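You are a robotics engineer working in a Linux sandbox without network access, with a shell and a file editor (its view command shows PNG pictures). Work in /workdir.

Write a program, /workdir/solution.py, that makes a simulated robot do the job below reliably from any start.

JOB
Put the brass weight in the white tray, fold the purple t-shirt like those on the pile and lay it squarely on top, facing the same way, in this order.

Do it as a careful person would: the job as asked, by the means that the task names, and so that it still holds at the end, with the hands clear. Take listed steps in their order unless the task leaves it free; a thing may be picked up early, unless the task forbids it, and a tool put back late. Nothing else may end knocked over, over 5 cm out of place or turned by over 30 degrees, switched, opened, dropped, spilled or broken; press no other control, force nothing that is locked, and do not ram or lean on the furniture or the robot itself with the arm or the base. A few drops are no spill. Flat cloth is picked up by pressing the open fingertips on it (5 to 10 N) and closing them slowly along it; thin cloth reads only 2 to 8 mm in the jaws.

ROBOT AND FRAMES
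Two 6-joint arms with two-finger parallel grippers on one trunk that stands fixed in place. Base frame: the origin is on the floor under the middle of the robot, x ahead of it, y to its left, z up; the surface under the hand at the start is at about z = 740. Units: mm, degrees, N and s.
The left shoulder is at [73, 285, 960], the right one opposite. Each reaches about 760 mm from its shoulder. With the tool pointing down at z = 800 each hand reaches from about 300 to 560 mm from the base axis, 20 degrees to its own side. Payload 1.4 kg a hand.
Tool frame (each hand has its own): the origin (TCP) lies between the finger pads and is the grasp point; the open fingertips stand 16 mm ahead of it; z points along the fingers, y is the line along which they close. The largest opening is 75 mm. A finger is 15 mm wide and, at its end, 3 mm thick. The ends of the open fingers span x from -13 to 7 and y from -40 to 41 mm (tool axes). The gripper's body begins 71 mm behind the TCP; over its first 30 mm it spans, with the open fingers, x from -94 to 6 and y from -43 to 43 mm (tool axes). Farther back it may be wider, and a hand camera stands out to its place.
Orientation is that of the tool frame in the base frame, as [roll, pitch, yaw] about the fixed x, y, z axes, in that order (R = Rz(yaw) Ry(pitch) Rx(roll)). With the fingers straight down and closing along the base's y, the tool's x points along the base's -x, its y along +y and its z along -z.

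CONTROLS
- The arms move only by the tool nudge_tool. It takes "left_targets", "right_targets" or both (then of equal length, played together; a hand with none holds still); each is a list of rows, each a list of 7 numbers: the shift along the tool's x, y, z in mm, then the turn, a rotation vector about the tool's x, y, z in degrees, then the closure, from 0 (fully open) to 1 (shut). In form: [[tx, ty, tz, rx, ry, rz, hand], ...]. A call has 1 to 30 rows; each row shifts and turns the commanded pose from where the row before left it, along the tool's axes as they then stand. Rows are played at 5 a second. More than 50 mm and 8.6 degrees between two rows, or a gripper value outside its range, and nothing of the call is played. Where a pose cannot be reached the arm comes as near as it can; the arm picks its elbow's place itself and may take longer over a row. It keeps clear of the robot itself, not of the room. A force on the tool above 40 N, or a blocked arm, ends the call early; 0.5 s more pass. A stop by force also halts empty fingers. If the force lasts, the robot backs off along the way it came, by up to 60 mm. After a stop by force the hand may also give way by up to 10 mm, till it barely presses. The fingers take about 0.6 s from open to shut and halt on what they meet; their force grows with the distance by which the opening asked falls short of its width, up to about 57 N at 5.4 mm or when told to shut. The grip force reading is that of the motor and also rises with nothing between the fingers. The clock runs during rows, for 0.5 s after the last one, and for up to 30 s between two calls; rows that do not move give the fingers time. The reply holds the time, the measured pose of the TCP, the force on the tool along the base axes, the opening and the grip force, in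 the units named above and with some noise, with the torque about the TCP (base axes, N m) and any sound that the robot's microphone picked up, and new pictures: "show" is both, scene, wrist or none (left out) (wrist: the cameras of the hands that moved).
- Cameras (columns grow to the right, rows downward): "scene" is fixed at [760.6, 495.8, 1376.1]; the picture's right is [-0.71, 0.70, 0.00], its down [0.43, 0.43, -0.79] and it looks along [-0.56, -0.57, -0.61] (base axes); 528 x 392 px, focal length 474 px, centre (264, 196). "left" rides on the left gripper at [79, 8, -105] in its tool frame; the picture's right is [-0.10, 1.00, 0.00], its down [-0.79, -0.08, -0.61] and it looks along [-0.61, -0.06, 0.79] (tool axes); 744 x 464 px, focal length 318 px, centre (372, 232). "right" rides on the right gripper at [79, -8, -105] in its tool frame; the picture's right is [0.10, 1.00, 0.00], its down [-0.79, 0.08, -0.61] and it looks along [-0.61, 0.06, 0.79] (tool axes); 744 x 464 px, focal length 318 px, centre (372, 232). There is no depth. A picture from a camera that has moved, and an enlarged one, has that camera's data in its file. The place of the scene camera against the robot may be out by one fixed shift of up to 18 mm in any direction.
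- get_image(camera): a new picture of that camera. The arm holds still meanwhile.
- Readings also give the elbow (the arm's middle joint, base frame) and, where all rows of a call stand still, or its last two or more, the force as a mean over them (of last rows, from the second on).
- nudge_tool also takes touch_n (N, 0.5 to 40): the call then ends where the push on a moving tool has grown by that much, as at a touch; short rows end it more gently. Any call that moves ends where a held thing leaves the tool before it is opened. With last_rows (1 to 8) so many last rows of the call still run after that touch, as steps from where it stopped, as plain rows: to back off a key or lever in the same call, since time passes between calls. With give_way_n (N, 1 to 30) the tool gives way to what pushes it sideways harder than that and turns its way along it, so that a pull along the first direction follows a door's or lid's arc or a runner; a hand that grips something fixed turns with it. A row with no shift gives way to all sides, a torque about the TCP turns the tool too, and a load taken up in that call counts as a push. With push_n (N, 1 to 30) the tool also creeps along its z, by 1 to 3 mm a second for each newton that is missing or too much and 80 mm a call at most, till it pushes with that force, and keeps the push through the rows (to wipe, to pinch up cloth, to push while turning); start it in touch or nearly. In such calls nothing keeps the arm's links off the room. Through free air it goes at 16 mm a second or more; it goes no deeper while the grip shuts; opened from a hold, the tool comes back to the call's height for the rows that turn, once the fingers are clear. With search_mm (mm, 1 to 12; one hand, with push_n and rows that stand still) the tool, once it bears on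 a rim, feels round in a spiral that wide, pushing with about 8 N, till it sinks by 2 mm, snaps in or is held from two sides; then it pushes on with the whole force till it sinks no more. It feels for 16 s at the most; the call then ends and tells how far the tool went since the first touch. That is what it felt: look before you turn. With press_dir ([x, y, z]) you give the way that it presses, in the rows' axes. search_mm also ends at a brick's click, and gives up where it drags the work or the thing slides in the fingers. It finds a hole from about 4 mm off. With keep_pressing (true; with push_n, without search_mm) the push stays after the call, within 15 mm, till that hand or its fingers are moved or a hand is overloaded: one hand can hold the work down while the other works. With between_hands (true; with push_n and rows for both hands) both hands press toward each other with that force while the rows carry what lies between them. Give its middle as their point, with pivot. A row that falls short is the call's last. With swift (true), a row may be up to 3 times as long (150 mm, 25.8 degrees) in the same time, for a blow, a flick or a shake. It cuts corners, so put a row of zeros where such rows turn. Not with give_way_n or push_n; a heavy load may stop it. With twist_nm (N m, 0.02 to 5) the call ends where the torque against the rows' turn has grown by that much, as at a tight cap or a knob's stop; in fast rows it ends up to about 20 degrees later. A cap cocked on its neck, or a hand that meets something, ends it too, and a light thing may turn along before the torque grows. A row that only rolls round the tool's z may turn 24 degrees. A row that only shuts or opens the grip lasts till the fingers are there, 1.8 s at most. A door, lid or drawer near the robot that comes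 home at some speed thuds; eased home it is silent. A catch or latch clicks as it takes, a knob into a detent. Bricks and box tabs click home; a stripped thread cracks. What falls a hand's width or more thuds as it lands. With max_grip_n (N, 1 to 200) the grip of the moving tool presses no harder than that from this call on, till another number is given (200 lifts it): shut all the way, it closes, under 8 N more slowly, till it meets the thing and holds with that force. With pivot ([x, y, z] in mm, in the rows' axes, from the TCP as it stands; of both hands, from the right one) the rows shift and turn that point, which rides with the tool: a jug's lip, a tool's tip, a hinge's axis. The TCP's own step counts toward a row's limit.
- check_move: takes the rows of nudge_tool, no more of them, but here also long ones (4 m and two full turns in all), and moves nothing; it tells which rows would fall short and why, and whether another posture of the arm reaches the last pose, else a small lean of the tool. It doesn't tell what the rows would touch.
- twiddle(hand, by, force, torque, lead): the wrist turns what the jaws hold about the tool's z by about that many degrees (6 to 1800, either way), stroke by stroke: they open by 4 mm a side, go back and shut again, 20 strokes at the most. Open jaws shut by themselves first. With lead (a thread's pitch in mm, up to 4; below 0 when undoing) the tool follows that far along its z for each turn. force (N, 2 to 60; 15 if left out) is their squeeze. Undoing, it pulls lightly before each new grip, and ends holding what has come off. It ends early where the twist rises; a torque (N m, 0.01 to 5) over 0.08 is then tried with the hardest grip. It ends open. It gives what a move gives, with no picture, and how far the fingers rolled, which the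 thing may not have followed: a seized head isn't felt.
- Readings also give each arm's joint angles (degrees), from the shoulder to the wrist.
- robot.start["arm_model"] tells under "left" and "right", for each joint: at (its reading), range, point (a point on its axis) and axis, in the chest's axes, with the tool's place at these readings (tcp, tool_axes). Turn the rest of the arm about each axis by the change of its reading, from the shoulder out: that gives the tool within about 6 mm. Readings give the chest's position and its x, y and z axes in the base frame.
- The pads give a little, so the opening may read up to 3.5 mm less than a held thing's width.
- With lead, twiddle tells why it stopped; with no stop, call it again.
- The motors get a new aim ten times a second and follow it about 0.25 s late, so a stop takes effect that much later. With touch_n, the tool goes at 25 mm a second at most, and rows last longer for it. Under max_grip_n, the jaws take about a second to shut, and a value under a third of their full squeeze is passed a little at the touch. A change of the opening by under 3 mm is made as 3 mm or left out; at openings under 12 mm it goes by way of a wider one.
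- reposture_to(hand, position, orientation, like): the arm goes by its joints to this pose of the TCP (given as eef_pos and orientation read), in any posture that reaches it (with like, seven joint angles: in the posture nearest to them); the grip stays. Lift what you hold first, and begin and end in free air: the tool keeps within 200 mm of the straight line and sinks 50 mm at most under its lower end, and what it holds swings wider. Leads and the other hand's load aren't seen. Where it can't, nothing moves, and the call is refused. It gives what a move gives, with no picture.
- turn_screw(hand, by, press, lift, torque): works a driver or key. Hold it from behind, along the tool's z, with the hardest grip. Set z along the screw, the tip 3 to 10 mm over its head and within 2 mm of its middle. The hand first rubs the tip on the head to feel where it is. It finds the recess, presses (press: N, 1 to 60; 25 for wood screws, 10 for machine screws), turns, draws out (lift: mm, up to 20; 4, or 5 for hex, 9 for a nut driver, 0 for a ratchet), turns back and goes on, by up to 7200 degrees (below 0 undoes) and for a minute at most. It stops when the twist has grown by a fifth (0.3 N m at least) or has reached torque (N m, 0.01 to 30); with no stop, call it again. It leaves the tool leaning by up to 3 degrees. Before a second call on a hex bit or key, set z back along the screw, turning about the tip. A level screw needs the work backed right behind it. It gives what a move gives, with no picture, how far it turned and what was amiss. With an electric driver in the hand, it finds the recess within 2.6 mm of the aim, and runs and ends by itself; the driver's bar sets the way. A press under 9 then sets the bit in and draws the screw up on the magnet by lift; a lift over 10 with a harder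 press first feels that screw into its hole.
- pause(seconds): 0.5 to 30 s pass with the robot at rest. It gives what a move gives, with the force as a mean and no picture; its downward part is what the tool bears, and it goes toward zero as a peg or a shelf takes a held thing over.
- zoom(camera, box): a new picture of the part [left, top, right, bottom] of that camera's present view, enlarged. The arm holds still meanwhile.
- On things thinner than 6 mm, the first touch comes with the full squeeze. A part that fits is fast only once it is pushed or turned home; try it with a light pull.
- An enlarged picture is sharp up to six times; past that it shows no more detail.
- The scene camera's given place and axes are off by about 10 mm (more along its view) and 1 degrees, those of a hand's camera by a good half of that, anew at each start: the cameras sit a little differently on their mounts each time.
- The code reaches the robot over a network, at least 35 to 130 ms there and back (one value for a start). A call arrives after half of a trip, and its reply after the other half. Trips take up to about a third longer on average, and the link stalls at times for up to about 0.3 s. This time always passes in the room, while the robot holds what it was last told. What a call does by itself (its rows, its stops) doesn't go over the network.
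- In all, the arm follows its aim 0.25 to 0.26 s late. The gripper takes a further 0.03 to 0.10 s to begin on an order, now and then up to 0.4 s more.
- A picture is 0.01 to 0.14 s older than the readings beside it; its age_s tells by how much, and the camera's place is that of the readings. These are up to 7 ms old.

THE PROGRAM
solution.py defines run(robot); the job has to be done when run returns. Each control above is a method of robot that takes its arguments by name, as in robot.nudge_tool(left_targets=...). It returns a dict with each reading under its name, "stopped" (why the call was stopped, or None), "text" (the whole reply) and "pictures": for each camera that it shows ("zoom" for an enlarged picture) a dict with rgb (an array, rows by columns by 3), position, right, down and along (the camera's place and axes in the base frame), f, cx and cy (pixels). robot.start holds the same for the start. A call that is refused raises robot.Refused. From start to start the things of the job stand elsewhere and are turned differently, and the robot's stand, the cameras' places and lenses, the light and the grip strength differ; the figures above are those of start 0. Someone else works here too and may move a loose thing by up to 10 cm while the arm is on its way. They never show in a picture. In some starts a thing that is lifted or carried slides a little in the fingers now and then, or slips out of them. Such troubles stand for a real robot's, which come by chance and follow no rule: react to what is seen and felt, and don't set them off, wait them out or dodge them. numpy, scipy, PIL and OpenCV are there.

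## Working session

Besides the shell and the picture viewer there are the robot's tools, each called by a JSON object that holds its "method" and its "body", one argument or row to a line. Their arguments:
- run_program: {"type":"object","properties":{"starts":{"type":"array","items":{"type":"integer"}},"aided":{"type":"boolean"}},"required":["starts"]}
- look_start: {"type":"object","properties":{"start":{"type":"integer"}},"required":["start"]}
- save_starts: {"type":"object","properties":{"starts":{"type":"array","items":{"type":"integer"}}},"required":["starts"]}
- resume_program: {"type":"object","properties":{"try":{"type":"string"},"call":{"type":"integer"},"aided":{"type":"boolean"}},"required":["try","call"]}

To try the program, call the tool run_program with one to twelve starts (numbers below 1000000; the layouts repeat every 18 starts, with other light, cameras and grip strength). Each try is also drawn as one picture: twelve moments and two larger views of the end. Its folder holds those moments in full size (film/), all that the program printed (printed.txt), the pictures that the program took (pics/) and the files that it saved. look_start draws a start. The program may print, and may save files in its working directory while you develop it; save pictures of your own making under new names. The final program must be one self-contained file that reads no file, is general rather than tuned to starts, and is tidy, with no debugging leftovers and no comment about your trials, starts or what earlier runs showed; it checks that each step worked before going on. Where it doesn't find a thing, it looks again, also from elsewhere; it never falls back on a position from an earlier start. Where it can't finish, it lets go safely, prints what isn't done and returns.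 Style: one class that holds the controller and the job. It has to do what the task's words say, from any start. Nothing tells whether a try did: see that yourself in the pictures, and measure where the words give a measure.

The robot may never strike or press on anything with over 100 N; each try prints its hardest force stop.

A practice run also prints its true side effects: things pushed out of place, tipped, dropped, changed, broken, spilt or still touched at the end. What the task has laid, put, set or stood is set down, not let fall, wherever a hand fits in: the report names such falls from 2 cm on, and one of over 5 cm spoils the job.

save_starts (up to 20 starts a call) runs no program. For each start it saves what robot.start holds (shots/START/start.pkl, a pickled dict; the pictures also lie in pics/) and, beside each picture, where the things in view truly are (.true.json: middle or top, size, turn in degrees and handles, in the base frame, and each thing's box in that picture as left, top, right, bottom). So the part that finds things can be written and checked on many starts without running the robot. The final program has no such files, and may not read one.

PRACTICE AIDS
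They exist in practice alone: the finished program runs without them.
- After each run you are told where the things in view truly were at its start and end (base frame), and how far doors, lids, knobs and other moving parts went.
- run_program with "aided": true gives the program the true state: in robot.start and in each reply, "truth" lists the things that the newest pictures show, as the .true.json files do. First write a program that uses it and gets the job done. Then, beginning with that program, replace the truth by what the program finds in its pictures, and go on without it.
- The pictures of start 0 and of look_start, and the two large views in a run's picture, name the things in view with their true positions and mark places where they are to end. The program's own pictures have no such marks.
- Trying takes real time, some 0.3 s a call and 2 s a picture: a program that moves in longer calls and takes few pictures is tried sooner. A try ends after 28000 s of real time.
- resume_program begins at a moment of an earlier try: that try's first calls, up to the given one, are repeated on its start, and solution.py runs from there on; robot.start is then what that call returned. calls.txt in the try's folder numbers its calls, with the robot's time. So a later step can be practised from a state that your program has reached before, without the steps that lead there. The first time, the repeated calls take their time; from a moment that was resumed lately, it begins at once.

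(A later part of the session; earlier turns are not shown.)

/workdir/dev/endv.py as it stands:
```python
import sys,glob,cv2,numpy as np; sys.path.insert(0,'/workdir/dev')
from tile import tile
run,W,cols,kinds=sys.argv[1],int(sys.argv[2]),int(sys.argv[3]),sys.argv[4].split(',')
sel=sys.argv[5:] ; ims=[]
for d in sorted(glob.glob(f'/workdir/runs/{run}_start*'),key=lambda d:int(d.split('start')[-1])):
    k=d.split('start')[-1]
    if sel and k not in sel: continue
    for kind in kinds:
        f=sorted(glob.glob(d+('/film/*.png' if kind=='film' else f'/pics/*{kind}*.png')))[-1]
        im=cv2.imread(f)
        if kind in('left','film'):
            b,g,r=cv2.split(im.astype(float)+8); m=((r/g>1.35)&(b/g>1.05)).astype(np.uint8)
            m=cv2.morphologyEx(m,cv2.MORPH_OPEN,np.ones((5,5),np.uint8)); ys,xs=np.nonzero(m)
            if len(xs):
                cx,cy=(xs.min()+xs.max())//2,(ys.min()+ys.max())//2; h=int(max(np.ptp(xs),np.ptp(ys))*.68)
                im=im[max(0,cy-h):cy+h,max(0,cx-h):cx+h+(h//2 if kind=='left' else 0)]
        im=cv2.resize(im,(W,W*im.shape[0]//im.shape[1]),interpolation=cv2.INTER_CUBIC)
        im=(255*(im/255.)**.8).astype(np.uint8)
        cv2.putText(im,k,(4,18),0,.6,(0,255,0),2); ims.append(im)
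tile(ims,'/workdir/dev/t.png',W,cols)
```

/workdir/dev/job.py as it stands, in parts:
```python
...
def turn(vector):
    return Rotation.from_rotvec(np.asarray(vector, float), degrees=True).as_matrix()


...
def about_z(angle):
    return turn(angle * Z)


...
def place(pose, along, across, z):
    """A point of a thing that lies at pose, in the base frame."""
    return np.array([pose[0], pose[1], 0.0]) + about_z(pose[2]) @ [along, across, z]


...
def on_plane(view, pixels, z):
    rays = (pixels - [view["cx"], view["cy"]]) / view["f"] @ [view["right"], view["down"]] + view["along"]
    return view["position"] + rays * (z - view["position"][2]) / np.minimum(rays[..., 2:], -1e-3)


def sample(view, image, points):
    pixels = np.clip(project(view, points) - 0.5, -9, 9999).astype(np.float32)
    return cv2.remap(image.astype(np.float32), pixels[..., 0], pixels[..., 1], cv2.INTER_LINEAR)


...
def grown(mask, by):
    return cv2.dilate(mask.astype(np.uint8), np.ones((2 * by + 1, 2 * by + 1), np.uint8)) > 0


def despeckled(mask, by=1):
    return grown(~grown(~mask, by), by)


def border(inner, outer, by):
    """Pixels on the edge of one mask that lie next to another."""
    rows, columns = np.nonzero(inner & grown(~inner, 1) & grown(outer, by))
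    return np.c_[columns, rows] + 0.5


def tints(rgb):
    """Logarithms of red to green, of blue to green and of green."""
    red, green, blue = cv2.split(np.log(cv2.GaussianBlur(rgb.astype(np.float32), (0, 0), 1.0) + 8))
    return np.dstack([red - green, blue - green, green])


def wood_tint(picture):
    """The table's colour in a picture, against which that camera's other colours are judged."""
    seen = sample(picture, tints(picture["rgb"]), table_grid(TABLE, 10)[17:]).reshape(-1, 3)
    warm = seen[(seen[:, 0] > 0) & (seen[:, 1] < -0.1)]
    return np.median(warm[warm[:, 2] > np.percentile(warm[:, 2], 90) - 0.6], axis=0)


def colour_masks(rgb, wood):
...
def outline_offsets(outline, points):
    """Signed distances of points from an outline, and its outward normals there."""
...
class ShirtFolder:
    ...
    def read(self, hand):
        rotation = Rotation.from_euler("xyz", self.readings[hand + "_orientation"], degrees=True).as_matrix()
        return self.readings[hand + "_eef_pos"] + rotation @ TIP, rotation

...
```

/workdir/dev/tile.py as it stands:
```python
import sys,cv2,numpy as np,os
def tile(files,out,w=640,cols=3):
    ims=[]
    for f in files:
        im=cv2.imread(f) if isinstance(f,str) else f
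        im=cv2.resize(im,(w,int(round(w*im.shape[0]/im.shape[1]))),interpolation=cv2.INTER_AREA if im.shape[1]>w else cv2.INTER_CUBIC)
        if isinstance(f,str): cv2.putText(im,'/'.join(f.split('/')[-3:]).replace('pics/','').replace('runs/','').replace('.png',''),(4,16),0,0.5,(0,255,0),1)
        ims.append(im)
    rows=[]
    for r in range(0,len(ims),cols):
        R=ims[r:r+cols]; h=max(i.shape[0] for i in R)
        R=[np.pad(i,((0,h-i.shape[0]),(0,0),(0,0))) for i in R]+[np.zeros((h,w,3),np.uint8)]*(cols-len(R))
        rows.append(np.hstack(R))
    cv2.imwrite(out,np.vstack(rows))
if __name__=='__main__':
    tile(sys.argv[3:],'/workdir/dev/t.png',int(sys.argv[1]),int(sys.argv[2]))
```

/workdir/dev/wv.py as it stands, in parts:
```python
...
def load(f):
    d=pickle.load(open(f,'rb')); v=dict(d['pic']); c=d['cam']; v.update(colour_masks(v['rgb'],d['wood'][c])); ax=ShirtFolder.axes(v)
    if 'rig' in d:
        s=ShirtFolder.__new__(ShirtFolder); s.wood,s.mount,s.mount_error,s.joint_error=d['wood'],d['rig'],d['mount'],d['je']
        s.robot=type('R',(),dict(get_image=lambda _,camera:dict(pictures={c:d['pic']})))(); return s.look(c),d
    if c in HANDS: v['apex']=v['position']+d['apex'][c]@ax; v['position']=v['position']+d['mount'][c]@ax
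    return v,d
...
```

{"method": "run_program", "body": {
  "starts": [3018,3019,3020,3021,3022,3023,3024,3025,3026,3027,3028,3029]
}}

```text
start 3018: the program ran to its end; ended at 126 s after 85 calls; force stops 0; side effects: none; picture: runs/031_start3018/film.png
truly, at the start (base frame, mm): brass weight middle [353.0, -55.0, 757.0], turned 84.0 degrees; white tray top [479.0, 350.0, 752.0], turned 102.0 degrees; purple t-shirt middle [529.0, -255.0, 742.0], its own corners (two of the hem, then the upper outer ends) [[298.0, -88.0, 742.0], [298.0, -421.0, 742.0], [644.0, -507.0, 743.0], [644.0, -3.0, 743.0]], the middle of its top edge [732.0, -255.0, 742.0], 100% lying open; folded purple t-shirt middle [509.0, 180.0, 779.0], turned -77.0 degrees; folded purple t-shirt middle [519.0, 192.0, 758.0], turned -80.0 degrees; shirt pile board middle [495.0, 233.0, 744.0], turned -78.0 degrees; white tray middle [479.0, 350.0, 759.0], turned -78.0 degrees
truly, at the end (base frame, mm): brass weight middle [486.0, 351.0, 769.0], turned 143.0 degrees; white tray top [479.0, 350.0, 752.0], turned 102.0 degrees; purple t-shirt middle [497.0, 182.0, 803.0], its own corners (two of the hem, then the upper outer ends) [[571.0, 212.0, 801.0], [589.0, 187.0, 795.0], [554.0, 212.0, 806.0], [561.0, 144.0, 804.0]], the middle of its top edge [604.0, 203.0, 791.0], 27% lying open; white tray middle [479.0, 350.0, 759.0], turned -78.0 degrees; shirt pile board middle [495.0, 233.0, 744.0], turned -78.0 degrees; folded purple t-shirt middle [509.0, 180.0, 779.0], turned -77.0 degrees; folded purple t-shirt middle [519.0, 192.0, 758.0], turned -80.0 degrees
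The job is done.

start 3019: the program ran to its end; ended at 132 s after 89 calls; force stops 0; side effects: none; picture: runs/031_start3019/film.png
truly, at the start (base frame, mm): brass weight middle [324.0, -23.0, 757.0], turned 72.0 degrees; white tray top [469.0, 348.0, 752.0], turned 84.0 degrees; purple t-shirt middle [529.0, -255.0, 742.0], its own corners (two of the hem, then the upper outer ends) [[298.0, -88.0, 742.0], [298.0, -421.0, 742.0], [644.0, -507.0, 743.0], [644.0, -3.0, 743.0]], the middle of its top edge [732.0, -255.0, 742.0], 100% lying open; folded purple t-shirt middle [445.0, 177.0, 779.0], turned -95.0 degrees; folded purple t-shirt middle [455.0, 175.0, 758.0], turned -98.0 degrees; shirt pile board middle [448.0, 231.0, 744.0], turned -96.0 degrees; white tray middle [469.0, 348.0, 759.0], turned -96.0 degrees
truly, at the end (base frame, mm): brass weight middle [478.0, 349.0, 769.0], turned 129.0 degrees; white tray top [469.0, 348.0, 752.0], turned 84.0 degrees; purple t-shirt middle [430.0, 182.0, 803.0], its own corners (two of the hem, then the upper outer ends) [[509.0, 196.0, 803.0], [515.0, 137.0, 797.0], [485.0, 192.0, 799.0], [495.0, 137.0, 806.0]], the middle of its top edge [542.0, 172.0, 791.0], 28% lying open; white tray middle [469.0, 348.0, 759.0], turned -96.0 degrees; shirt pile board middle [448.0, 231.0, 744.0], turned -96.0 degrees; folded purple t-shirt middle [445.0, 177.0, 779.0], turned -95.0 degrees; folded purple t-shirt middle [456.0, 175.0, 758.0], turned -97.0 degrees
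The job is done.

start 3020: the program ran to its end; ended at 134 s after 93 calls; force stops 0; side effects: none; picture: runs/031_start3020/film.png
truly, at the start (base frame, mm): brass weight middle [244.0, -25.0, 757.0], turned 96.0 degrees; white tray top [434.0, 233.0, 752.0], turned 98.0 degrees; purple t-shirt middle [479.0, -355.0, 742.0], its own corners (two of the hem, then the upper outer ends) [[248.0, -188.0, 742.0], [248.0, -521.0, 742.0], [594.0, -607.0, 743.0], [594.0, -103.0, 743.0]], the middle of its top edge [682.0, -355.0, 742.0], 100% lying open; folded purple t-shirt middle [453.0, 62.0, 779.0], turned -81.0 degrees; folded purple t-shirt middle [464.0, 73.0, 758.0], turned -83.0 degrees; shirt pile board middle [442.0, 115.0, 744.0], turned -82.0 degrees; white tray middle [434.0, 233.0, 759.0], turned -82.0 degrees
truly, at the end (base frame, mm): brass weight middle [440.0, 227.0, 769.0], turned 147.0 degrees; white tray top [434.0, 233.0, 752.0], turned 98.0 degrees; purple t-shirt middle [433.0, 64.0, 803.0], its own corners (two of the hem, then the upper outer ends) [[521.0, 89.0, 801.0], [513.0, 65.0, 800.0], [487.0, 73.0, 805.0], [501.0, 29.0, 812.0]], the middle of its top edge [541.0, 84.0, 791.0], 28% lying open; white tray middle [434.0, 233.0, 759.0], turned -82.0 degrees; shirt pile board middle [442.0, 115.0, 744.0], turned -82.0 degrees; folded purple t-shirt middle [453.0, 62.0, 779.0], turned -81.0 degrees; folded purple t-shirt middle [464.0, 73.0, 758.0], turned -83.0 degrees
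The job is done.

start 3021: the program ran to its end; ended at 126 s after 91 calls; force stops 0; side effects: none; picture: runs/031_start3021/film.png
truly, at the start (base frame, mm): brass weight middle [334.0, -147.0, 757.0], turned 86.0 degrees; white tray top [420.0, 207.0, 752.0], turned 95.0 degrees; purple t-shirt middle [529.0, -355.0, 742.0], its own corners (two of the hem, then the upper outer ends) [[298.0, -188.0, 742.0], [298.0, -521.0, 742.0], [644.0, -607.0, 743.0], [644.0, -103.0, 743.0]], the middle of its top edge [732.0, -355.0, 742.0], 100% lying open; folded purple t-shirt middle [429.0, 34.0, 779.0], turned -84.0 degrees; folded purple t-shirt middle [441.0, 43.0, 758.0], turned -87.0 degrees; shirt pile board middle [422.0, 88.0, 744.0], turned -85.0 degrees; white tray middle [420.0, 207.0, 759.0], turned -85.0 degrees
truly, at the end (base frame, mm): brass weight middle [429.0, 195.0, 769.0], turned 132.0 degrees; white tray top [420.0, 207.0, 752.0], turned 95.0 degrees; purple t-shirt middle [406.0, 33.0, 805.0], its own corners (two of the hem, then the upper outer ends) [[469.0, 53.0, 804.0], [485.0, 8.0, 795.0], [458.0, 58.0, 802.0], [467.0, -20.0, 810.0]], the middle of its top edge [520.0, 39.0, 791.0], 27% lying open; white tray middle [420.0, 207.0, 759.0], turned -85.0 degrees; shirt pile board middle [422.0, 88.0, 744.0], turned -85.0 degrees; folded purple t-shirt middle [429.0, 34.0, 779.0], turned -84.0 degrees; folded purple t-shirt middle [441.0, 43.0, 758.0], turned -86.0 degrees
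The job is done.

start 3022: the program ran to its end; ended at 136 s after 94 calls; force stops 0; side effects: none; picture: runs/031_start3022/film.png
truly, at the start (base frame, mm): brass weight middle [306.0, -137.0, 757.0], turned 93.0 degrees; white tray top [412.0, 226.0, 752.0], turned 80.0 degrees; purple t-shirt middle [479.0, -355.0, 742.0], its own corners (two of the hem, then the upper outer ends) [[248.0, -188.0, 742.0], [248.0, -521.0, 742.0], [594.0, -607.0, 743.0], [594.0, -102.0, 743.0]], the middle of its top edge [682.0, -355.0, 742.0], 100% lying open; folded purple t-shirt middle [377.0, 57.0, 779.0], turned -99.0 degrees; folded purple t-shirt middle [387.0, 54.0, 758.0], turned -101.0 degrees; shirt pile board middle [384.0, 111.0, 744.0], turned -100.0 degrees; white tray middle [412.0, 226.0, 759.0], turned -100.0 degrees
truly, at the end (base frame, mm): brass weight middle [421.0, 226.0, 769.0], turned 144.0 degrees; white tray top [413.0, 226.0, 752.0], turned 80.0 degrees; purple t-shirt middle [363.0, 59.0, 805.0], its own corners (two of the hem, then the upper outer ends) [[434.0, 83.0, 804.0], [422.0, 42.0, 806.0], [430.0, 76.0, 800.0], [412.0, -14.0, 810.0]], the middle of its top edge [477.0, 40.0, 791.0], 27% lying open; white tray middle [413.0, 226.0, 759.0], turned -100.0 degrees; shirt pile board middle [384.0, 111.0, 744.0], turned -100.0 degrees; folded purple t-shirt middle [377.0, 57.0, 779.0], turned -99.0 degrees; folded purple t-shirt middle [387.0, 54.0, 758.0], turned -101.0 degrees
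The job is done.

start 3023: the program ran to its end; ended at 122 s after 90 calls; force stops 0; side effects: none; picture: runs/031_start3023/film.png
truly, at the start (base frame, mm): brass weight middle [349.0, -38.0, 757.0], turned 117.0 degrees; white tray top [416.0, 315.0, 752.0], turned 80.0 degrees; purple t-shirt middle [479.0, -255.0, 742.0], its own corners (two of the hem, then the upper outer ends) [[248.0, -88.0, 742.0], [248.0, -421.0, 742.0], [594.0, -507.0, 743.0], [594.0, -3.0, 743.0]], the middle of its top edge [682.0, -255.0, 742.0], 100% lying open; folded purple t-shirt middle [379.0, 147.0, 779.0], turned -99.0 degrees; folded purple t-shirt middle [389.0, 144.0, 758.0], turned -102.0 degrees; shirt pile board middle [386.0, 201.0, 744.0], turned -100.0 degrees; white tray middle [416.0, 315.0, 759.0], turned -100.0 degrees
truly, at the end (base frame, mm): brass weight middle [432.0, 315.0, 769.0], turned 171.0 degrees; white tray top [416.0, 315.0, 752.0], turned 80.0 degrees; purple t-shirt middle [354.0, 147.0, 803.0], its own corners (two of the hem, then the upper outer ends) [[457.0, 151.0, 798.0], [447.0, 96.0, 796.0], [407.0, 137.0, 799.0], [393.0, 86.0, 803.0]], the middle of its top edge [465.0, 132.0, 796.0], 26% lying open; white tray middle [416.0, 315.0, 759.0], turned -100.0 degrees; shirt pile board middle [386.0, 201.0, 744.0], turned -100.0 degrees; folded purple t-shirt middle [379.0, 147.0, 779.0], turned -99.0 degrees; folded purple t-shirt middle [389.0, 143.0, 758.0], turned -102.0 degrees
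The job is done.

start 3024: the program ran to its end; ended at 118 s after 82 calls; force stops 0; side effects: none; picture: runs/031_start3024/film.png
truly, at the start (base frame, mm): brass weight middle [332.0, -154.0, 757.0], turned 71.0 degrees; white tray top [392.0, 241.0, 752.0], turned 90.0 degrees; purple t-shirt middle [479.0, -355.0, 742.0], its own corners (two of the hem, then the upper outer ends) [[248.0, -188.0, 742.0], [248.0, -521.0, 742.0], [594.0, -607.0, 743.0], [594.0, -103.0, 743.0]], the middle of its top edge [682.0, -355.0, 742.0], 100% lying open; folded purple t-shirt middle [388.0, 68.0, 779.0], turned -88.0 degrees; folded purple t-shirt middle [398.0, 73.0, 758.0], turned -91.0 degrees; shirt pile board middle [384.0, 123.0, 744.0], turned -90.0 degrees; white tray middle [392.0, 241.0, 759.0], turned -90.0 degrees
truly, at the end (base frame, mm): brass weight middle [398.0, 238.0, 769.0], turned 117.0 degrees; white tray top [392.0, 241.0, 752.0], turned 90.0 degrees; purple t-shirt middle [362.0, 68.0, 805.0], its own corners (two of the hem, then the upper outer ends) [[447.0, 90.0, 793.0], [426.0, 59.0, 805.0], [417.0, 76.0, 802.0], [427.0, 18.0, 813.0]], the middle of its top edge [477.0, 64.0, 791.0], 27% lying open; white tray middle [392.0, 241.0, 759.0], turned -90.0 degrees; shirt pile board middle [384.0, 123.0, 744.0], turned -90.0 degrees; folded purple t-shirt middle [388.0, 69.0, 779.0], turned -88.0 degrees; folded purple t-shirt middle [398.0, 73.0, 758.0], turned -91.0 degrees
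The job is done.

start 3025: the program ran to its end; ended at 122 s after 83 calls; force stops 0; side effects: none; picture: runs/031_start3025/film.png
truly, at the start (base frame, mm): brass weight middle [311.0, -43.0, 757.0], turned 118.0 degrees; white tray top [374.0, 333.0, 752.0], turned 102.0 degrees; purple t-shirt middle [429.0, -255.0, 742.0], its own corners (two of the hem, then the upper outer ends) [[198.0, -88.0, 742.0], [198.0, -421.0, 742.0], [544.0, -507.0, 743.0], [544.0, -3.0, 743.0]], the middle of its top edge [632.0, -255.0, 742.0], 100% lying open; folded purple t-shirt middle [403.0, 163.0, 779.0], turned -77.0 degrees; folded purple t-shirt middle [414.0, 176.0, 758.0], turned -80.0 degrees; shirt pile board middle [389.0, 216.0, 744.0], turned -78.0 degrees; white tray middle [374.0, 333.0, 759.0], turned -78.0 degrees
truly, at the end (base frame, mm): brass weight middle [392.0, 337.0, 769.0], turned -178.0 degrees; white tray top [374.0, 334.0, 752.0], turned 102.0 degrees; purple t-shirt middle [377.0, 172.0, 803.0], its own corners (two of the hem, then the upper outer ends) [[466.0, 235.0, 796.0], [465.0, 150.0, 802.0], [417.0, 179.0, 794.0], [454.0, 148.0, 814.0]], the middle of its top edge [482.0, 196.0, 791.0], 28% lying open; white tray middle [374.0, 334.0, 759.0], turned -78.0 degrees; shirt pile board middle [389.0, 216.0, 744.0], turned -78.0 degrees; folded purple t-shirt middle [404.0, 163.0, 779.0], turned -77.0 degrees; folded purple t-shirt middle [414.0, 176.0, 758.0], turned -80.0 degrees
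The job is done.

start 3026: the program ran to its end; ended at 114 s after 84 calls; force stops 0; side effects: none; picture: runs/031_start3026/film.png
truly, at the start (base frame, mm): brass weight middle [299.0, -107.0, 757.0], turned 85.0 degrees; white tray top [378.0, 251.0, 752.0], turned 90.0 degrees; purple t-shirt middle [479.0, -305.0, 742.0], its own corners (two of the hem, then the upper outer ends) [[248.0, -138.0, 742.0], [248.0, -471.0, 742.0], [594.0, -557.0, 743.0], [594.0, -53.0, 743.0]], the middle of its top edge [682.0, -305.0, 742.0], 100% lying open; folded purple t-shirt middle [373.0, 79.0, 779.0], turned -88.0 degrees; folded purple t-shirt middle [383.0, 83.0, 758.0], turned -91.0 degrees; shirt pile board middle [370.0, 133.0, 744.0], turned -90.0 degrees; white tray middle [378.0, 251.0, 759.0], turned -90.0 degrees
truly, at the end (base frame, mm): brass weight middle [385.0, 249.0, 769.0], turned 135.0 degrees; white tray top [378.0, 251.0, 752.0], turned 90.0 degrees; purple t-shirt middle [351.0, 86.0, 803.0], its own corners (two of the hem, then the upper outer ends) [[445.0, 117.0, 800.0], [447.0, 61.0, 802.0], [405.0, 120.0, 804.0], [395.0, 26.0, 813.0]], the middle of its top edge [461.0, 90.0, 793.0], 27% lying open; white tray middle [378.0, 251.0, 759.0], turned -90.0 degrees; shirt pile board middle [370.0, 133.0, 744.0], turned -90.0 degrees; folded purple t-shirt middle [375.0, 81.0, 779.0], turned -89.0 degrees; folded purple t-shirt middle [384.0, 83.0, 758.0], turned -91.0 degrees
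The job is done.

start 3027: the program ran to its end; ended at 148 s after 109 calls; force stops 0; side effects: none; picture: runs/031_start3027/film.png
truly, at the start (base frame, mm): brass weight middle [297.0, -169.0, 757.0], turned 67.0 degrees; white tray top [501.0, 200.0, 752.0], turned 93.0 degrees; purple t-shirt middle [529.0, -405.0, 742.0], its own corners (two of the hem, then the upper outer ends) [[298.0, -238.0, 742.0], [298.0, -571.0, 742.0], [644.0, -657.0, 743.0], [644.0, -153.0, 743.0]], the middle of its top edge [732.0, -405.0, 742.0], 100% lying open; folded purple t-shirt middle [505.0, 27.0, 779.0], turned -86.0 degrees; folded purple t-shirt middle [517.0, 34.0, 758.0], turned -88.0 degrees; shirt pile board middle [499.0, 82.0, 744.0], turned -87.0 degrees; white tray middle [501.0, 200.0, 759.0], turned -87.0 degrees
truly, at the end (base frame, mm): brass weight middle [504.0, 197.0, 769.0], turned 117.0 degrees; white tray top [501.0, 200.0, 752.0], turned 93.0 degrees; purple t-shirt middle [482.0, 23.0, 804.0], its own corners (two of the hem, then the upper outer ends) [[557.0, 72.0, 801.0], [566.0, -3.0, 797.0], [536.0, 39.0, 795.0], [539.0, -43.0, 817.0]], the middle of its top edge [595.0, 23.0, 791.0], 26% lying open; white tray middle [501.0, 200.0, 759.0], turned -87.0 degrees; shirt pile board middle [499.0, 82.0, 744.0], turned -87.0 degrees; folded purple t-shirt middle [505.0, 27.0, 779.0], turned -86.0 degrees; folded purple t-shirt middle [517.0, 34.0, 758.0], turned -88.0 degrees
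The job is done.

start 3028: the program ran to its end; ended at 121 s after 92 calls; force stops 0; side effects: none; picture: runs/031_start3028/film.png
truly, at the start (base frame, mm): brass weight middle [471.0, -148.0, 757.0], turned 90.0 degrees; white tray top [526.0, 241.0, 752.0], turned 83.0 degrees; purple t-shirt middle [579.0, -355.0, 742.0], its own corners (two of the hem, then the upper outer ends) [[348.0, -188.0, 742.0], [348.0, -521.0, 742.0], [694.0, -607.0, 743.0], [694.0, -103.0, 743.0]], the middle of its top edge [782.0, -355.0, 742.0], 100% lying open; folded purple t-shirt middle [499.0, 71.0, 779.0], turned -96.0 degrees; folded purple t-shirt middle [509.0, 68.0, 758.0], turned -99.0 degrees; shirt pile board middle [503.0, 125.0, 744.0], turned -97.0 degrees; white tray middle [526.0, 241.0, 759.0], turned -97.0 degrees
truly, at the end (base frame, mm): brass weight middle [557.0, 236.0, 769.0], turned 129.0 degrees; white tray top [526.0, 241.0, 752.0], turned 83.0 degrees; purple t-shirt middle [476.0, 70.0, 803.0], its own corners (two of the hem, then the upper outer ends) [[552.0, 90.0, 795.0], [543.0, 1.0, 797.0], [539.0, 100.0, 802.0], [534.0, 39.0, 804.0]], the middle of its top edge [590.0, 57.0, 791.0], 31% lying open; white tray middle [526.0, 241.0, 759.0], turned -97.0 degrees; shirt pile board middle [503.0, 125.0, 744.0], turned -97.0 degrees; folded purple t-shirt middle [499.0, 71.0, 779.0], turned -96.0 degrees; folded purple t-shirt middle [509.0, 68.0, 758.0], turned -99.0 degrees
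The job is done.

start 3029: the program ran to its end; ended at 135 s after 93 calls; force stops 0; side effects: none; picture: runs/031_start3029/film.png
truly, at the start (base frame, mm): brass weight middle [386.0, -4.0, 757.0], turned 71.0 degrees; white tray top [494.0, 399.0, 752.0], turned 86.0 degrees; purple t-shirt middle [579.0, -205.0, 742.0], its own corners (two of the hem, then the upper outer ends) [[348.0, -38.0, 742.0], [348.0, -371.0, 742.0], [694.0, -457.0, 743.0], [694.0, 47.0, 743.0]], the middle of its top edge [782.0, -205.0, 742.0], 100% lying open; folded purple t-shirt middle [476.0, 228.0, 779.0], turned -93.0 degrees; folded purple t-shirt middle [486.0, 227.0, 758.0], turned -96.0 degrees; shirt pile board middle [477.0, 282.0, 744.0], turned -94.0 degrees
truly, at the end (base frame, mm): brass weight middle [503.0, 402.0, 769.0], turned 123.0 degrees; white tray top [494.0, 399.0, 752.0], turned 86.0 degrees; purple t-shirt middle [456.0, 230.0, 803.0], its own corners (two of the hem, then the upper outer ends) [[551.0, 291.0, 798.0], [540.0, 213.0, 806.0], [518.0, 245.0, 807.0], [496.0, 166.0, 818.0]], the middle of its top edge [571.0, 220.0, 791.0], 29% lying open; white tray middle [494.0, 399.0, 759.0], turned -94.0 degrees; shirt pile board middle [477.0, 282.0, 744.0], turned -94.0 degrees; folded purple t-shirt middle [476.0, 228.0, 779.0], turned -93.0 degrees; folded purple t-shirt middle [486.0, 228.0, 758.0], turned -96.0 degrees
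The job is done.
```

```bash
cd /workdir; python dev/endv.py 031 400 4 left; cp dev/t.png dev/t2.png; python dev/endv.py 031 400 4 film
```

```text
(no output)
```

View /workdir/dev/t2.png

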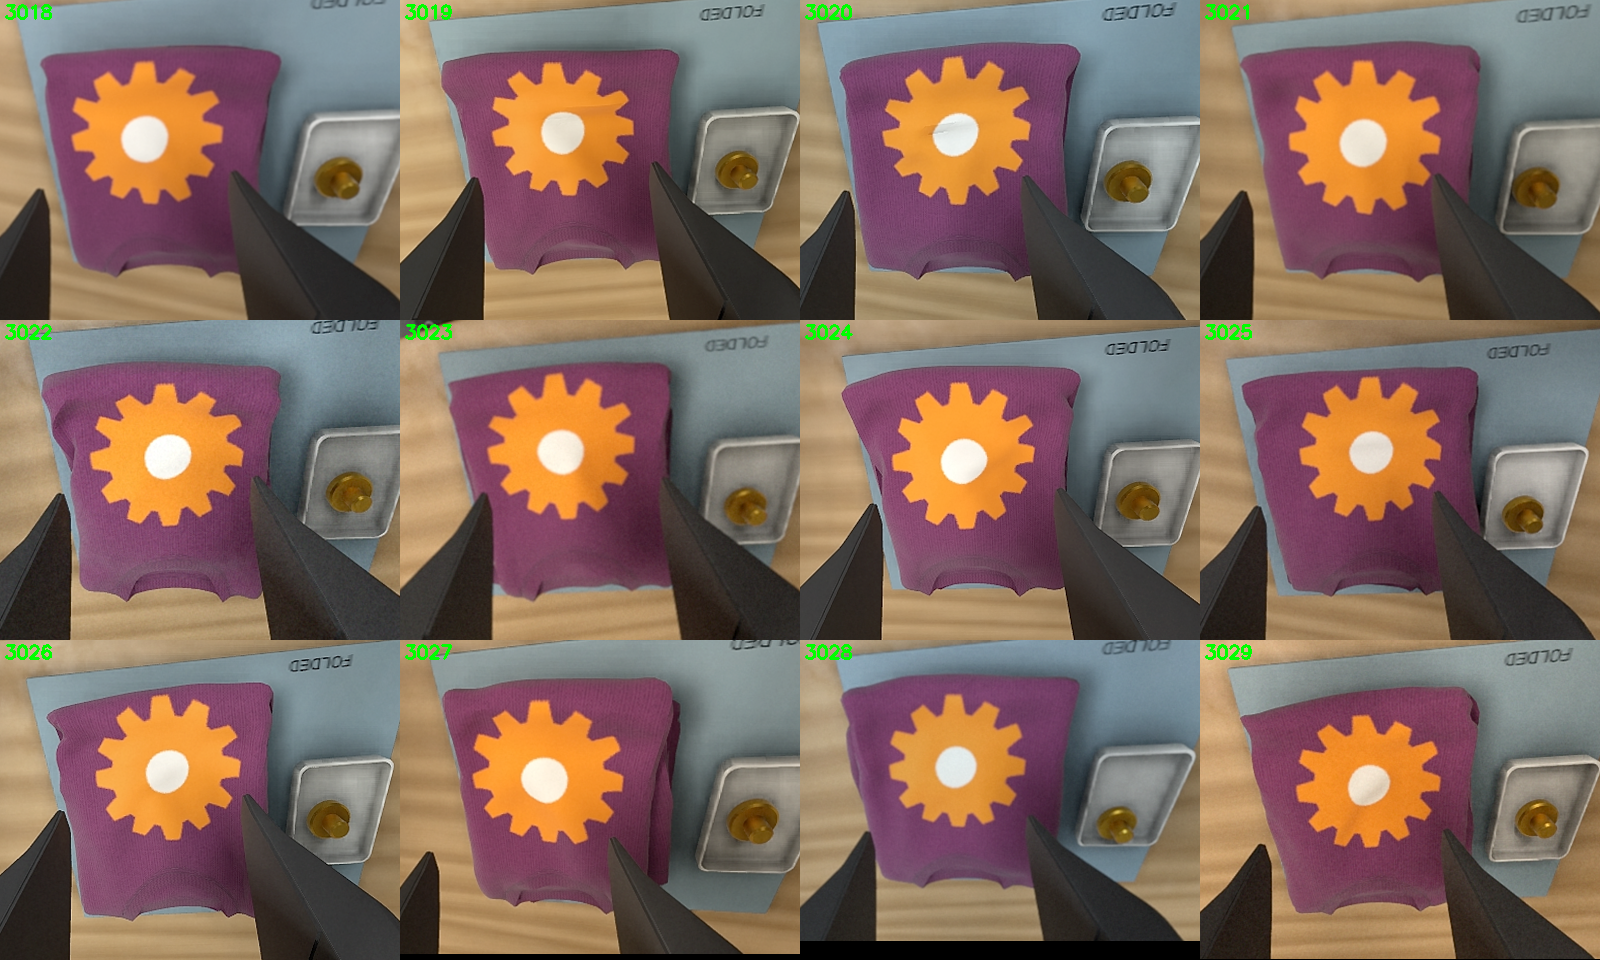

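View /workdir/dev/t.png

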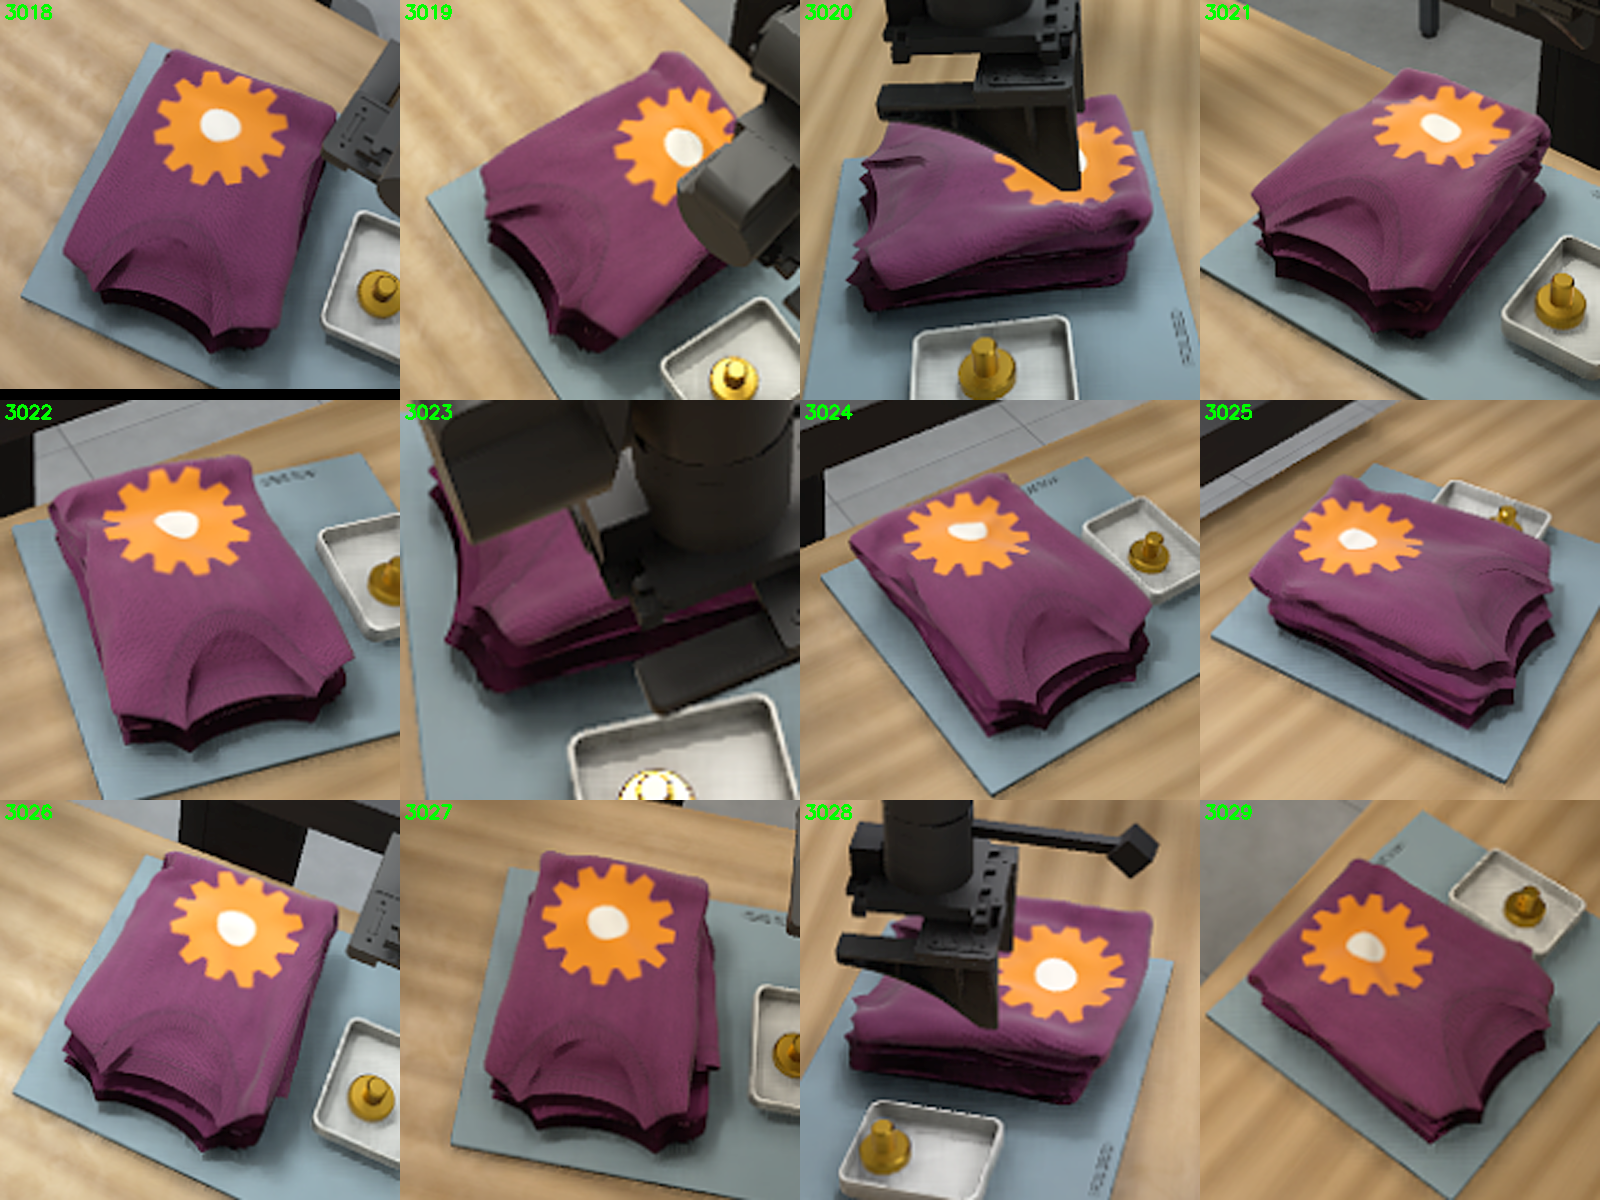

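```bash
cd /workdir; cat dev/ev.py; ls runs/031_start3027 runs/031_start3027/film; ls runs/031_start3027/pics | tail -8; cat runs/031_start3027/printed.txt; cat $(ls runs/031_start3027/pics/*left*.json | tail -1); python - <<'E'
import json,glob
f=glob.glob('/workdir/shots/3/pics/*scene*.true.json')[0]; print(open(f).read()[:2500])
E
```

```text
import sys,glob,re; sys.path.insert(0,'/workdir/dev')
from hang import *
def quad(C):
    C=A(C,float); C=C[np.argsort(C[:,0])]; return np.r_[C[:2][np.argsort(-C[:2,1])],C[2:][np.argsort(-C[2:,1])]]  # nearL nearR farL farR
mode=sys.argv[2] if len(sys.argv)>2 else 'sdhe'
for run in sys.argv[1].split(','):
  for d in sorted(glob.glob(f'/workdir/runs/{run}_start*'),key=lambda d:int(d.split('start')[-1])):
    k=int(d.split('start')[-1]); txt=open(d+'/log.txt').read(); print(run,k,f'L{k%18}',txt.split('\n')[0][:100].replace("'",'').replace(' ',''), 'EXC '+txt.strip().split('\n')[-1] if 'EXC' in txt else '',re.findall('ENDED.{5,50}',txt) or '','thud'*('thud' in txt))
    pile=max(thing(layout(k%18),'folded purple t-shirt'),key=lambda o:o['centre'][2])
    fs=glob.glob(d+'/s/*_end.pkl')
    if fs: pile=max(thing(pickle.load(open(fs[-1],'rb'))['truth'] or [],'folded purple t-shirt')+[pile],key=lambda o:o['centre'][2]+3*(o is not pile))
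    s,_=ld(d,'strip')
    if s and 's' in mode:
        Q=quad(s['corners']); dd=Q[2]+Q[3]-Q[0]-Q[1]; yaw=np.degrees(np.arctan2(dd[1],dd[0])); f=lambda p:((A(p)-s['neck'])@rz(yaw))[...,:2]
        print(f"  strip yaw {yaw:.0f} len {-f(Q)[:2,0].mean():.0f} hem {S(f(Q)[:2,1])} sh {S(f(Q)[2:,1])} own {S(f(s['own_corners'])[:2,1])} top {s['top_z']:.0f}",end='')
    (p,t0),(c,t1)=ld(d,'pressed'),ld(d,'closed')
    if p and c and 'd' in mode:
        print(f"  drag neck {S((A(c['neck'])-p['neck'])[:2])} hem {S((A(c['own_corners'])-p['own_corners'])[:2,:2])} hands {S([t1[h][0]-t0[h][0] for h in H])}",end='')
    h=re.findall(r'NOTE half (\w) (\S+) (\S+)',txt); print('  ',*[[a+'/'+b for x,a,b in h if x==c][-1] for c in 'LR' if h],'n',len(h),'w',*[' '.join(re.findall(r'w=(\S+)',l))+';' for l in re.findall(r'\npinch .*g=[1-9].*',txt)])
    o,t=ld(d,'over')
    if o and 'h' in mode:
        dd=t['left']-t['right']; R=rz(np.degrees(np.arctan2(-dd[0],dd[1]))); f=lambda p:(A(p)-(t['left']+t['right'])/2)@R; c=f(o['own_corners'])
        print('  hang span',S(np.hypot(*dd[:2])),'dz',S(dd[2]),'hem',S(c[:2,1:]),'neck',S(f(o['neck'])),end='')
    s,_=ld(d,'end')
    if s and 'e' in mode:
        f=lambda p:((A(p)-pile['centre'])@rz(pile['yaw']+90))[...,:2]; Q=quad(f(s['corners']))
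        print(f"  END near {S(Q[:2])} far {S(Q[2:])} W {S(Q[0,1]-Q[1,1])}>{S(Q[2,1]-Q[3,1])} neck {S(f(s['neck']))} hem {S(f(s['own_corners'])[:2])} top {s['top_z']:.0f} open {s['lies_open']}")
runs/031_start3027:
calls.txt
film
film.png
pics
printed.txt
solution.py

runs/031_start3027/film:
00_0s.png
01_10s.png
02_22s.png
03_34s.png
04_46s.png
05_60s.png
06_78s.png
07_91s.png
08_103s.png
09_116s.png
10_132s.png
11_148s.png
116_right.json
116_right.png
119_scene.json
119_scene.png
124_zoom.json
124_zoom.png
129_left.json
129_left.png
The job is done.
{"position": [336.7, 44.2, 1061.6], "right": [0.0274, 0.9781, -0.2064], "down": [0.7523, 0.1158, 0.6484], "along": [0.6582, -0.173, -0.7327], "f": 318.5, "cx": 372.0, "cy": 232.0, "age_s": 0.046}{"time_s": 0.0, "things": [{"name": "brass weight", "centre": [297.0, -169.0, 757.0], "size": [40.0, 40.0, 34.0], "yaw": 67.0, "tilt": 0, "foot_top_z": [740.0, 774.0], "box": [240, 169, 256, 186]}, {"name": "white tray", "top": [501.0, 200.0, 752.0], "size": [74.0, 98.0], "yaw": 93.0}, {"name": "purple t-shirt", "centre": [530.0, -405.0, 742.0], "corners": [[298.0, -238.0, 742.0], [298.0, -571.0, 742.0], [644.0, -657.0, 743.0], [644.0, -152.0, 743.0]], "top_z": 748.0, "own_corners": [[298.0, -238.0, 742.0], [298.0, -571.0, 742.0], [644.0, -657.0, 743.0], [644.0, -152.0, 743.0]], "lies_open": 1.0, "neck": [732.0, -405.0, 742.0], "box": [0, 130, 223, 310]}, {"name": "folded purple t-shirt", "centre": [505.0, 27.0, 779.0], "size": [189.0, 229.0, 21.0], "yaw": -86.0, "tilt": 0, "foot_top_z": [769.0, 790.0], "box": [228, 221, 342, 337]}, {"name": "folded purple t-shirt", "centre": [517.0, 34.0, 758.0], "size": [189.0, 229.0, 21.0], "yaw": -88.0, "tilt": 0, "foot_top_z": [746.0, 770.0], "box": [230, 253, 345, 345]}, {"name": "shirt pile board",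 "centre": [499.0, 82.0, 744.0], "size": [340.0, 280.0, 8.0], "yaw": -87.0, "tilt": 0, "foot_top_z": [740.0, 748.0], "box": [207, 211, 412, 392]}, {"name": "white tray", "centre": [501.0, 200.0, 759.0], "size": [85.0, 110.0, 22.0], "yaw": -87.0, "tilt": 0, "foot_top_z": [748.0, 770.0], "box": [344, 280, 402, 349]}]}
```

View /workdir/runs/031_start3027/film.png

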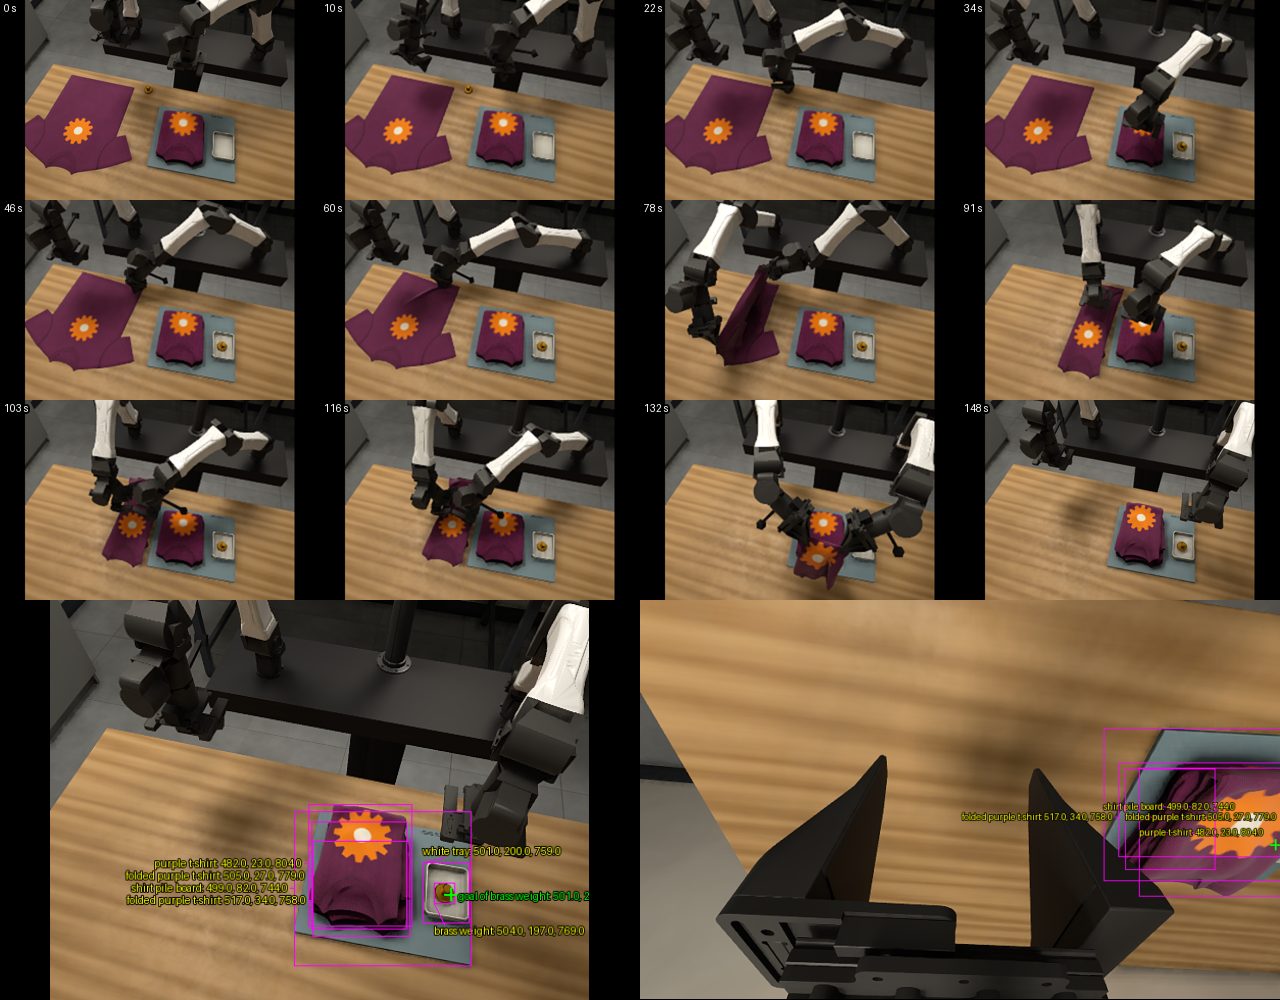

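```bash
cd /workdir; cat > dev/meas.py <<'E'
import sys,glob,json; sys.path.insert(0,'/workdir/dev')
from job import *
from tile import tile
def things(k): return json.load(open(glob.glob(f'/workdir/shots/{k%18}/pics/*scene*.true.json')[0]))['things']
def alls(k):
    T=[]
    for f in glob.glob(f'/workdir/shots/{k%18}/pics/*.true.json'): T+=json.load(open(f))['things']
    return T
def pic(f):
    v={k:np.array(x) for k,x in json.load(open(f[:-3]+'json')).items()}; v['rgb']=cv2.imread(f)[:,:,::-1]; return v
def rect(o): 
    a,b=np.array(o['size'][:2])/2; return np.array([place([*o['centre'][:2],o['yaw']],x,y,0)[:2] for x,y in((-a,-b),(a,-b),(a,b),(-a,b))])
run=sys.argv[1]; W,cols=int(sys.argv[2]),int(sys.argv[3]); sel=sys.argv[4:]; ims=[]
for d in sorted(glob.glob(f'/workdir/runs/{run}_start*'),key=lambda d:int(d.split('start')[-1])):
    k=int(d.split('start')[-1])
    if sel and str(k) not in sel: continue
    T=alls(k); board=[o for o in T if 'board' in o['name']][0]; tray=[o for o in T if o['name']=='white tray' and 'top' in o][0]
    tray=dict(centre=tray['top'],size=[85,110],yaw=tray['yaw'])
    pile=max([o for o in T if 'folded' in o['name']],key=lambda o:o['centre'][2]); pp=np.array([*pile['centre'][:2],pile['yaw']+90])
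    fs=sorted(glob.glob(d+'/pics/*left*.png')); v=pic(fs[-1]); wood=wood_tint(pic(fs[0])); v.update(colour_masks(v['rgb'],wood))
    red,blue,light=cv2.split(tints(v['rgb'])-wood)
    bm=despeckled((blue-red>0.4)&(red<-0.15)&~v['purple']&(light>-1.1),1); tb=despeckled((blue-red<0.3)&(abs(red)<.2)&(abs(blue)<.25)&(light>-.9),2)
    e1=border(bm,tb,4)
    wh=despeckled(v['white'],1); n,lab,st,_=cv2.connectedComponentsWithStats(grown(wh,4).astype(np.uint8))
    br=np.argwhere(despeckled(v['brass'],2)).mean(0); c=[i for i in range(1,n) if st[i,0]<br[1]<st[i,0]+st[i,2] and st[i,1]<br[0]<st[i,1]+st[i,3]]
    hull=cv2.convexHull(np.argwhere(wh&np.isin(lab,c))[:,::-1].astype(np.int32)); hm=np.zeros(wh.shape,np.uint8); cv2.fillPoly(hm,[hull],1)
    e2=border(hm>0,(blue-red>0.6)&(red<-0.2),6)[::3]
    piv=place(pp,0,60,760)
    def cam(g):
        R=turn(g[3:]); return dict(v,position=piv+R@(v['position']-piv)+g[:3],**{a:R@v[a] for a in('right','down','along')})
    def res(g,s):
        c=cam(g); r=np.r_[outline_offsets(rect(board),on_plane(c,e1,747)[:,:2])[0],outline_offsets(rect(tray),on_plane(c,e2,769)[:,:2])[0]]
        return np.r_[r/(1+(r/s)**2)**.45,g/[4,4,4,.6,.6,.6]*s/8]
    g=np.zeros(6)
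    for s in(30,12,5,2.5): g=least_squares(res,g,args=(s,)).x
    c=cam(g); sc=2
    a,b=np.mgrid[150:-150:-1/sc,150:-150:-1/sc]
    def G(z): return np.dstack([a,b,0*a])@about_z(pp[2]).T+[*pp[:2],z]
    zz=np.interp(a,[-115,30,110],[806,803,792])
    P=G(0); P[...,2]=zz
    im=sample(c,v['rgb'],P)[:,:,::-1]; im=(255*(im/255)**.7).astype(np.uint8).copy()
    cl=sample(c,v['cloth'],P)>.5
    row=lambda x:b[int((150-x)*sc)][cl[int((150-x)*sc)]]; col=lambda y:a[:,int((150-y)*sc)][cl[:,int((150-y)*sc)]]
    r=abs(outline_offsets(rect(board),on_plane(c,e1,747)[:,:2])[0])
    print(k,f'L{k%18} fit {np.median(r):.1f}','left',[int(row(x).max()) for x in(-95,-60,-30)],'right',[int(row(x).min()) for x in(-95,-50,0,50,80)],'near',[int(col(y).min()) for y in(70,0,-70)],'far',int(a[cl].max()))
    for m,colr in((0,(0,255,0)),(15,(0,255,255)),(25,(0,0,255))):
        cv2.rectangle(im,(int((150-94.5-m)*sc),int((150-114.5-m)*sc)),(int((150+94.5+m)*sc),int((150+114.5+m)*sc)),colr,1)
    cv2.putText(im,str(k),(4,18),0,.7,(0,255,0),2); ims.append(im)
tile(ims,'/workdir/dev/t.png',W,cols)
E
python dev/meas.py 031 400 4
```

```text
Traceback (most recent call last):
  File "/workdir/dev/meas.py", line 45, in <module>
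    print(k,f'L{k%18} fit {np.median(r):.1f}','left',[int(row(x).max()) for x in(-95,-60,-30)],'right',[int(row(x).min()) for x in(-95,-50,0,50,80)],'near',[int(col(y).min()) for y in(70,0,-70)],'far',int(a[cl].max()))
                                                          ~~~~~~~~~~^^
ValueError: zero-size array to reduction operation maximum which has no identity
```

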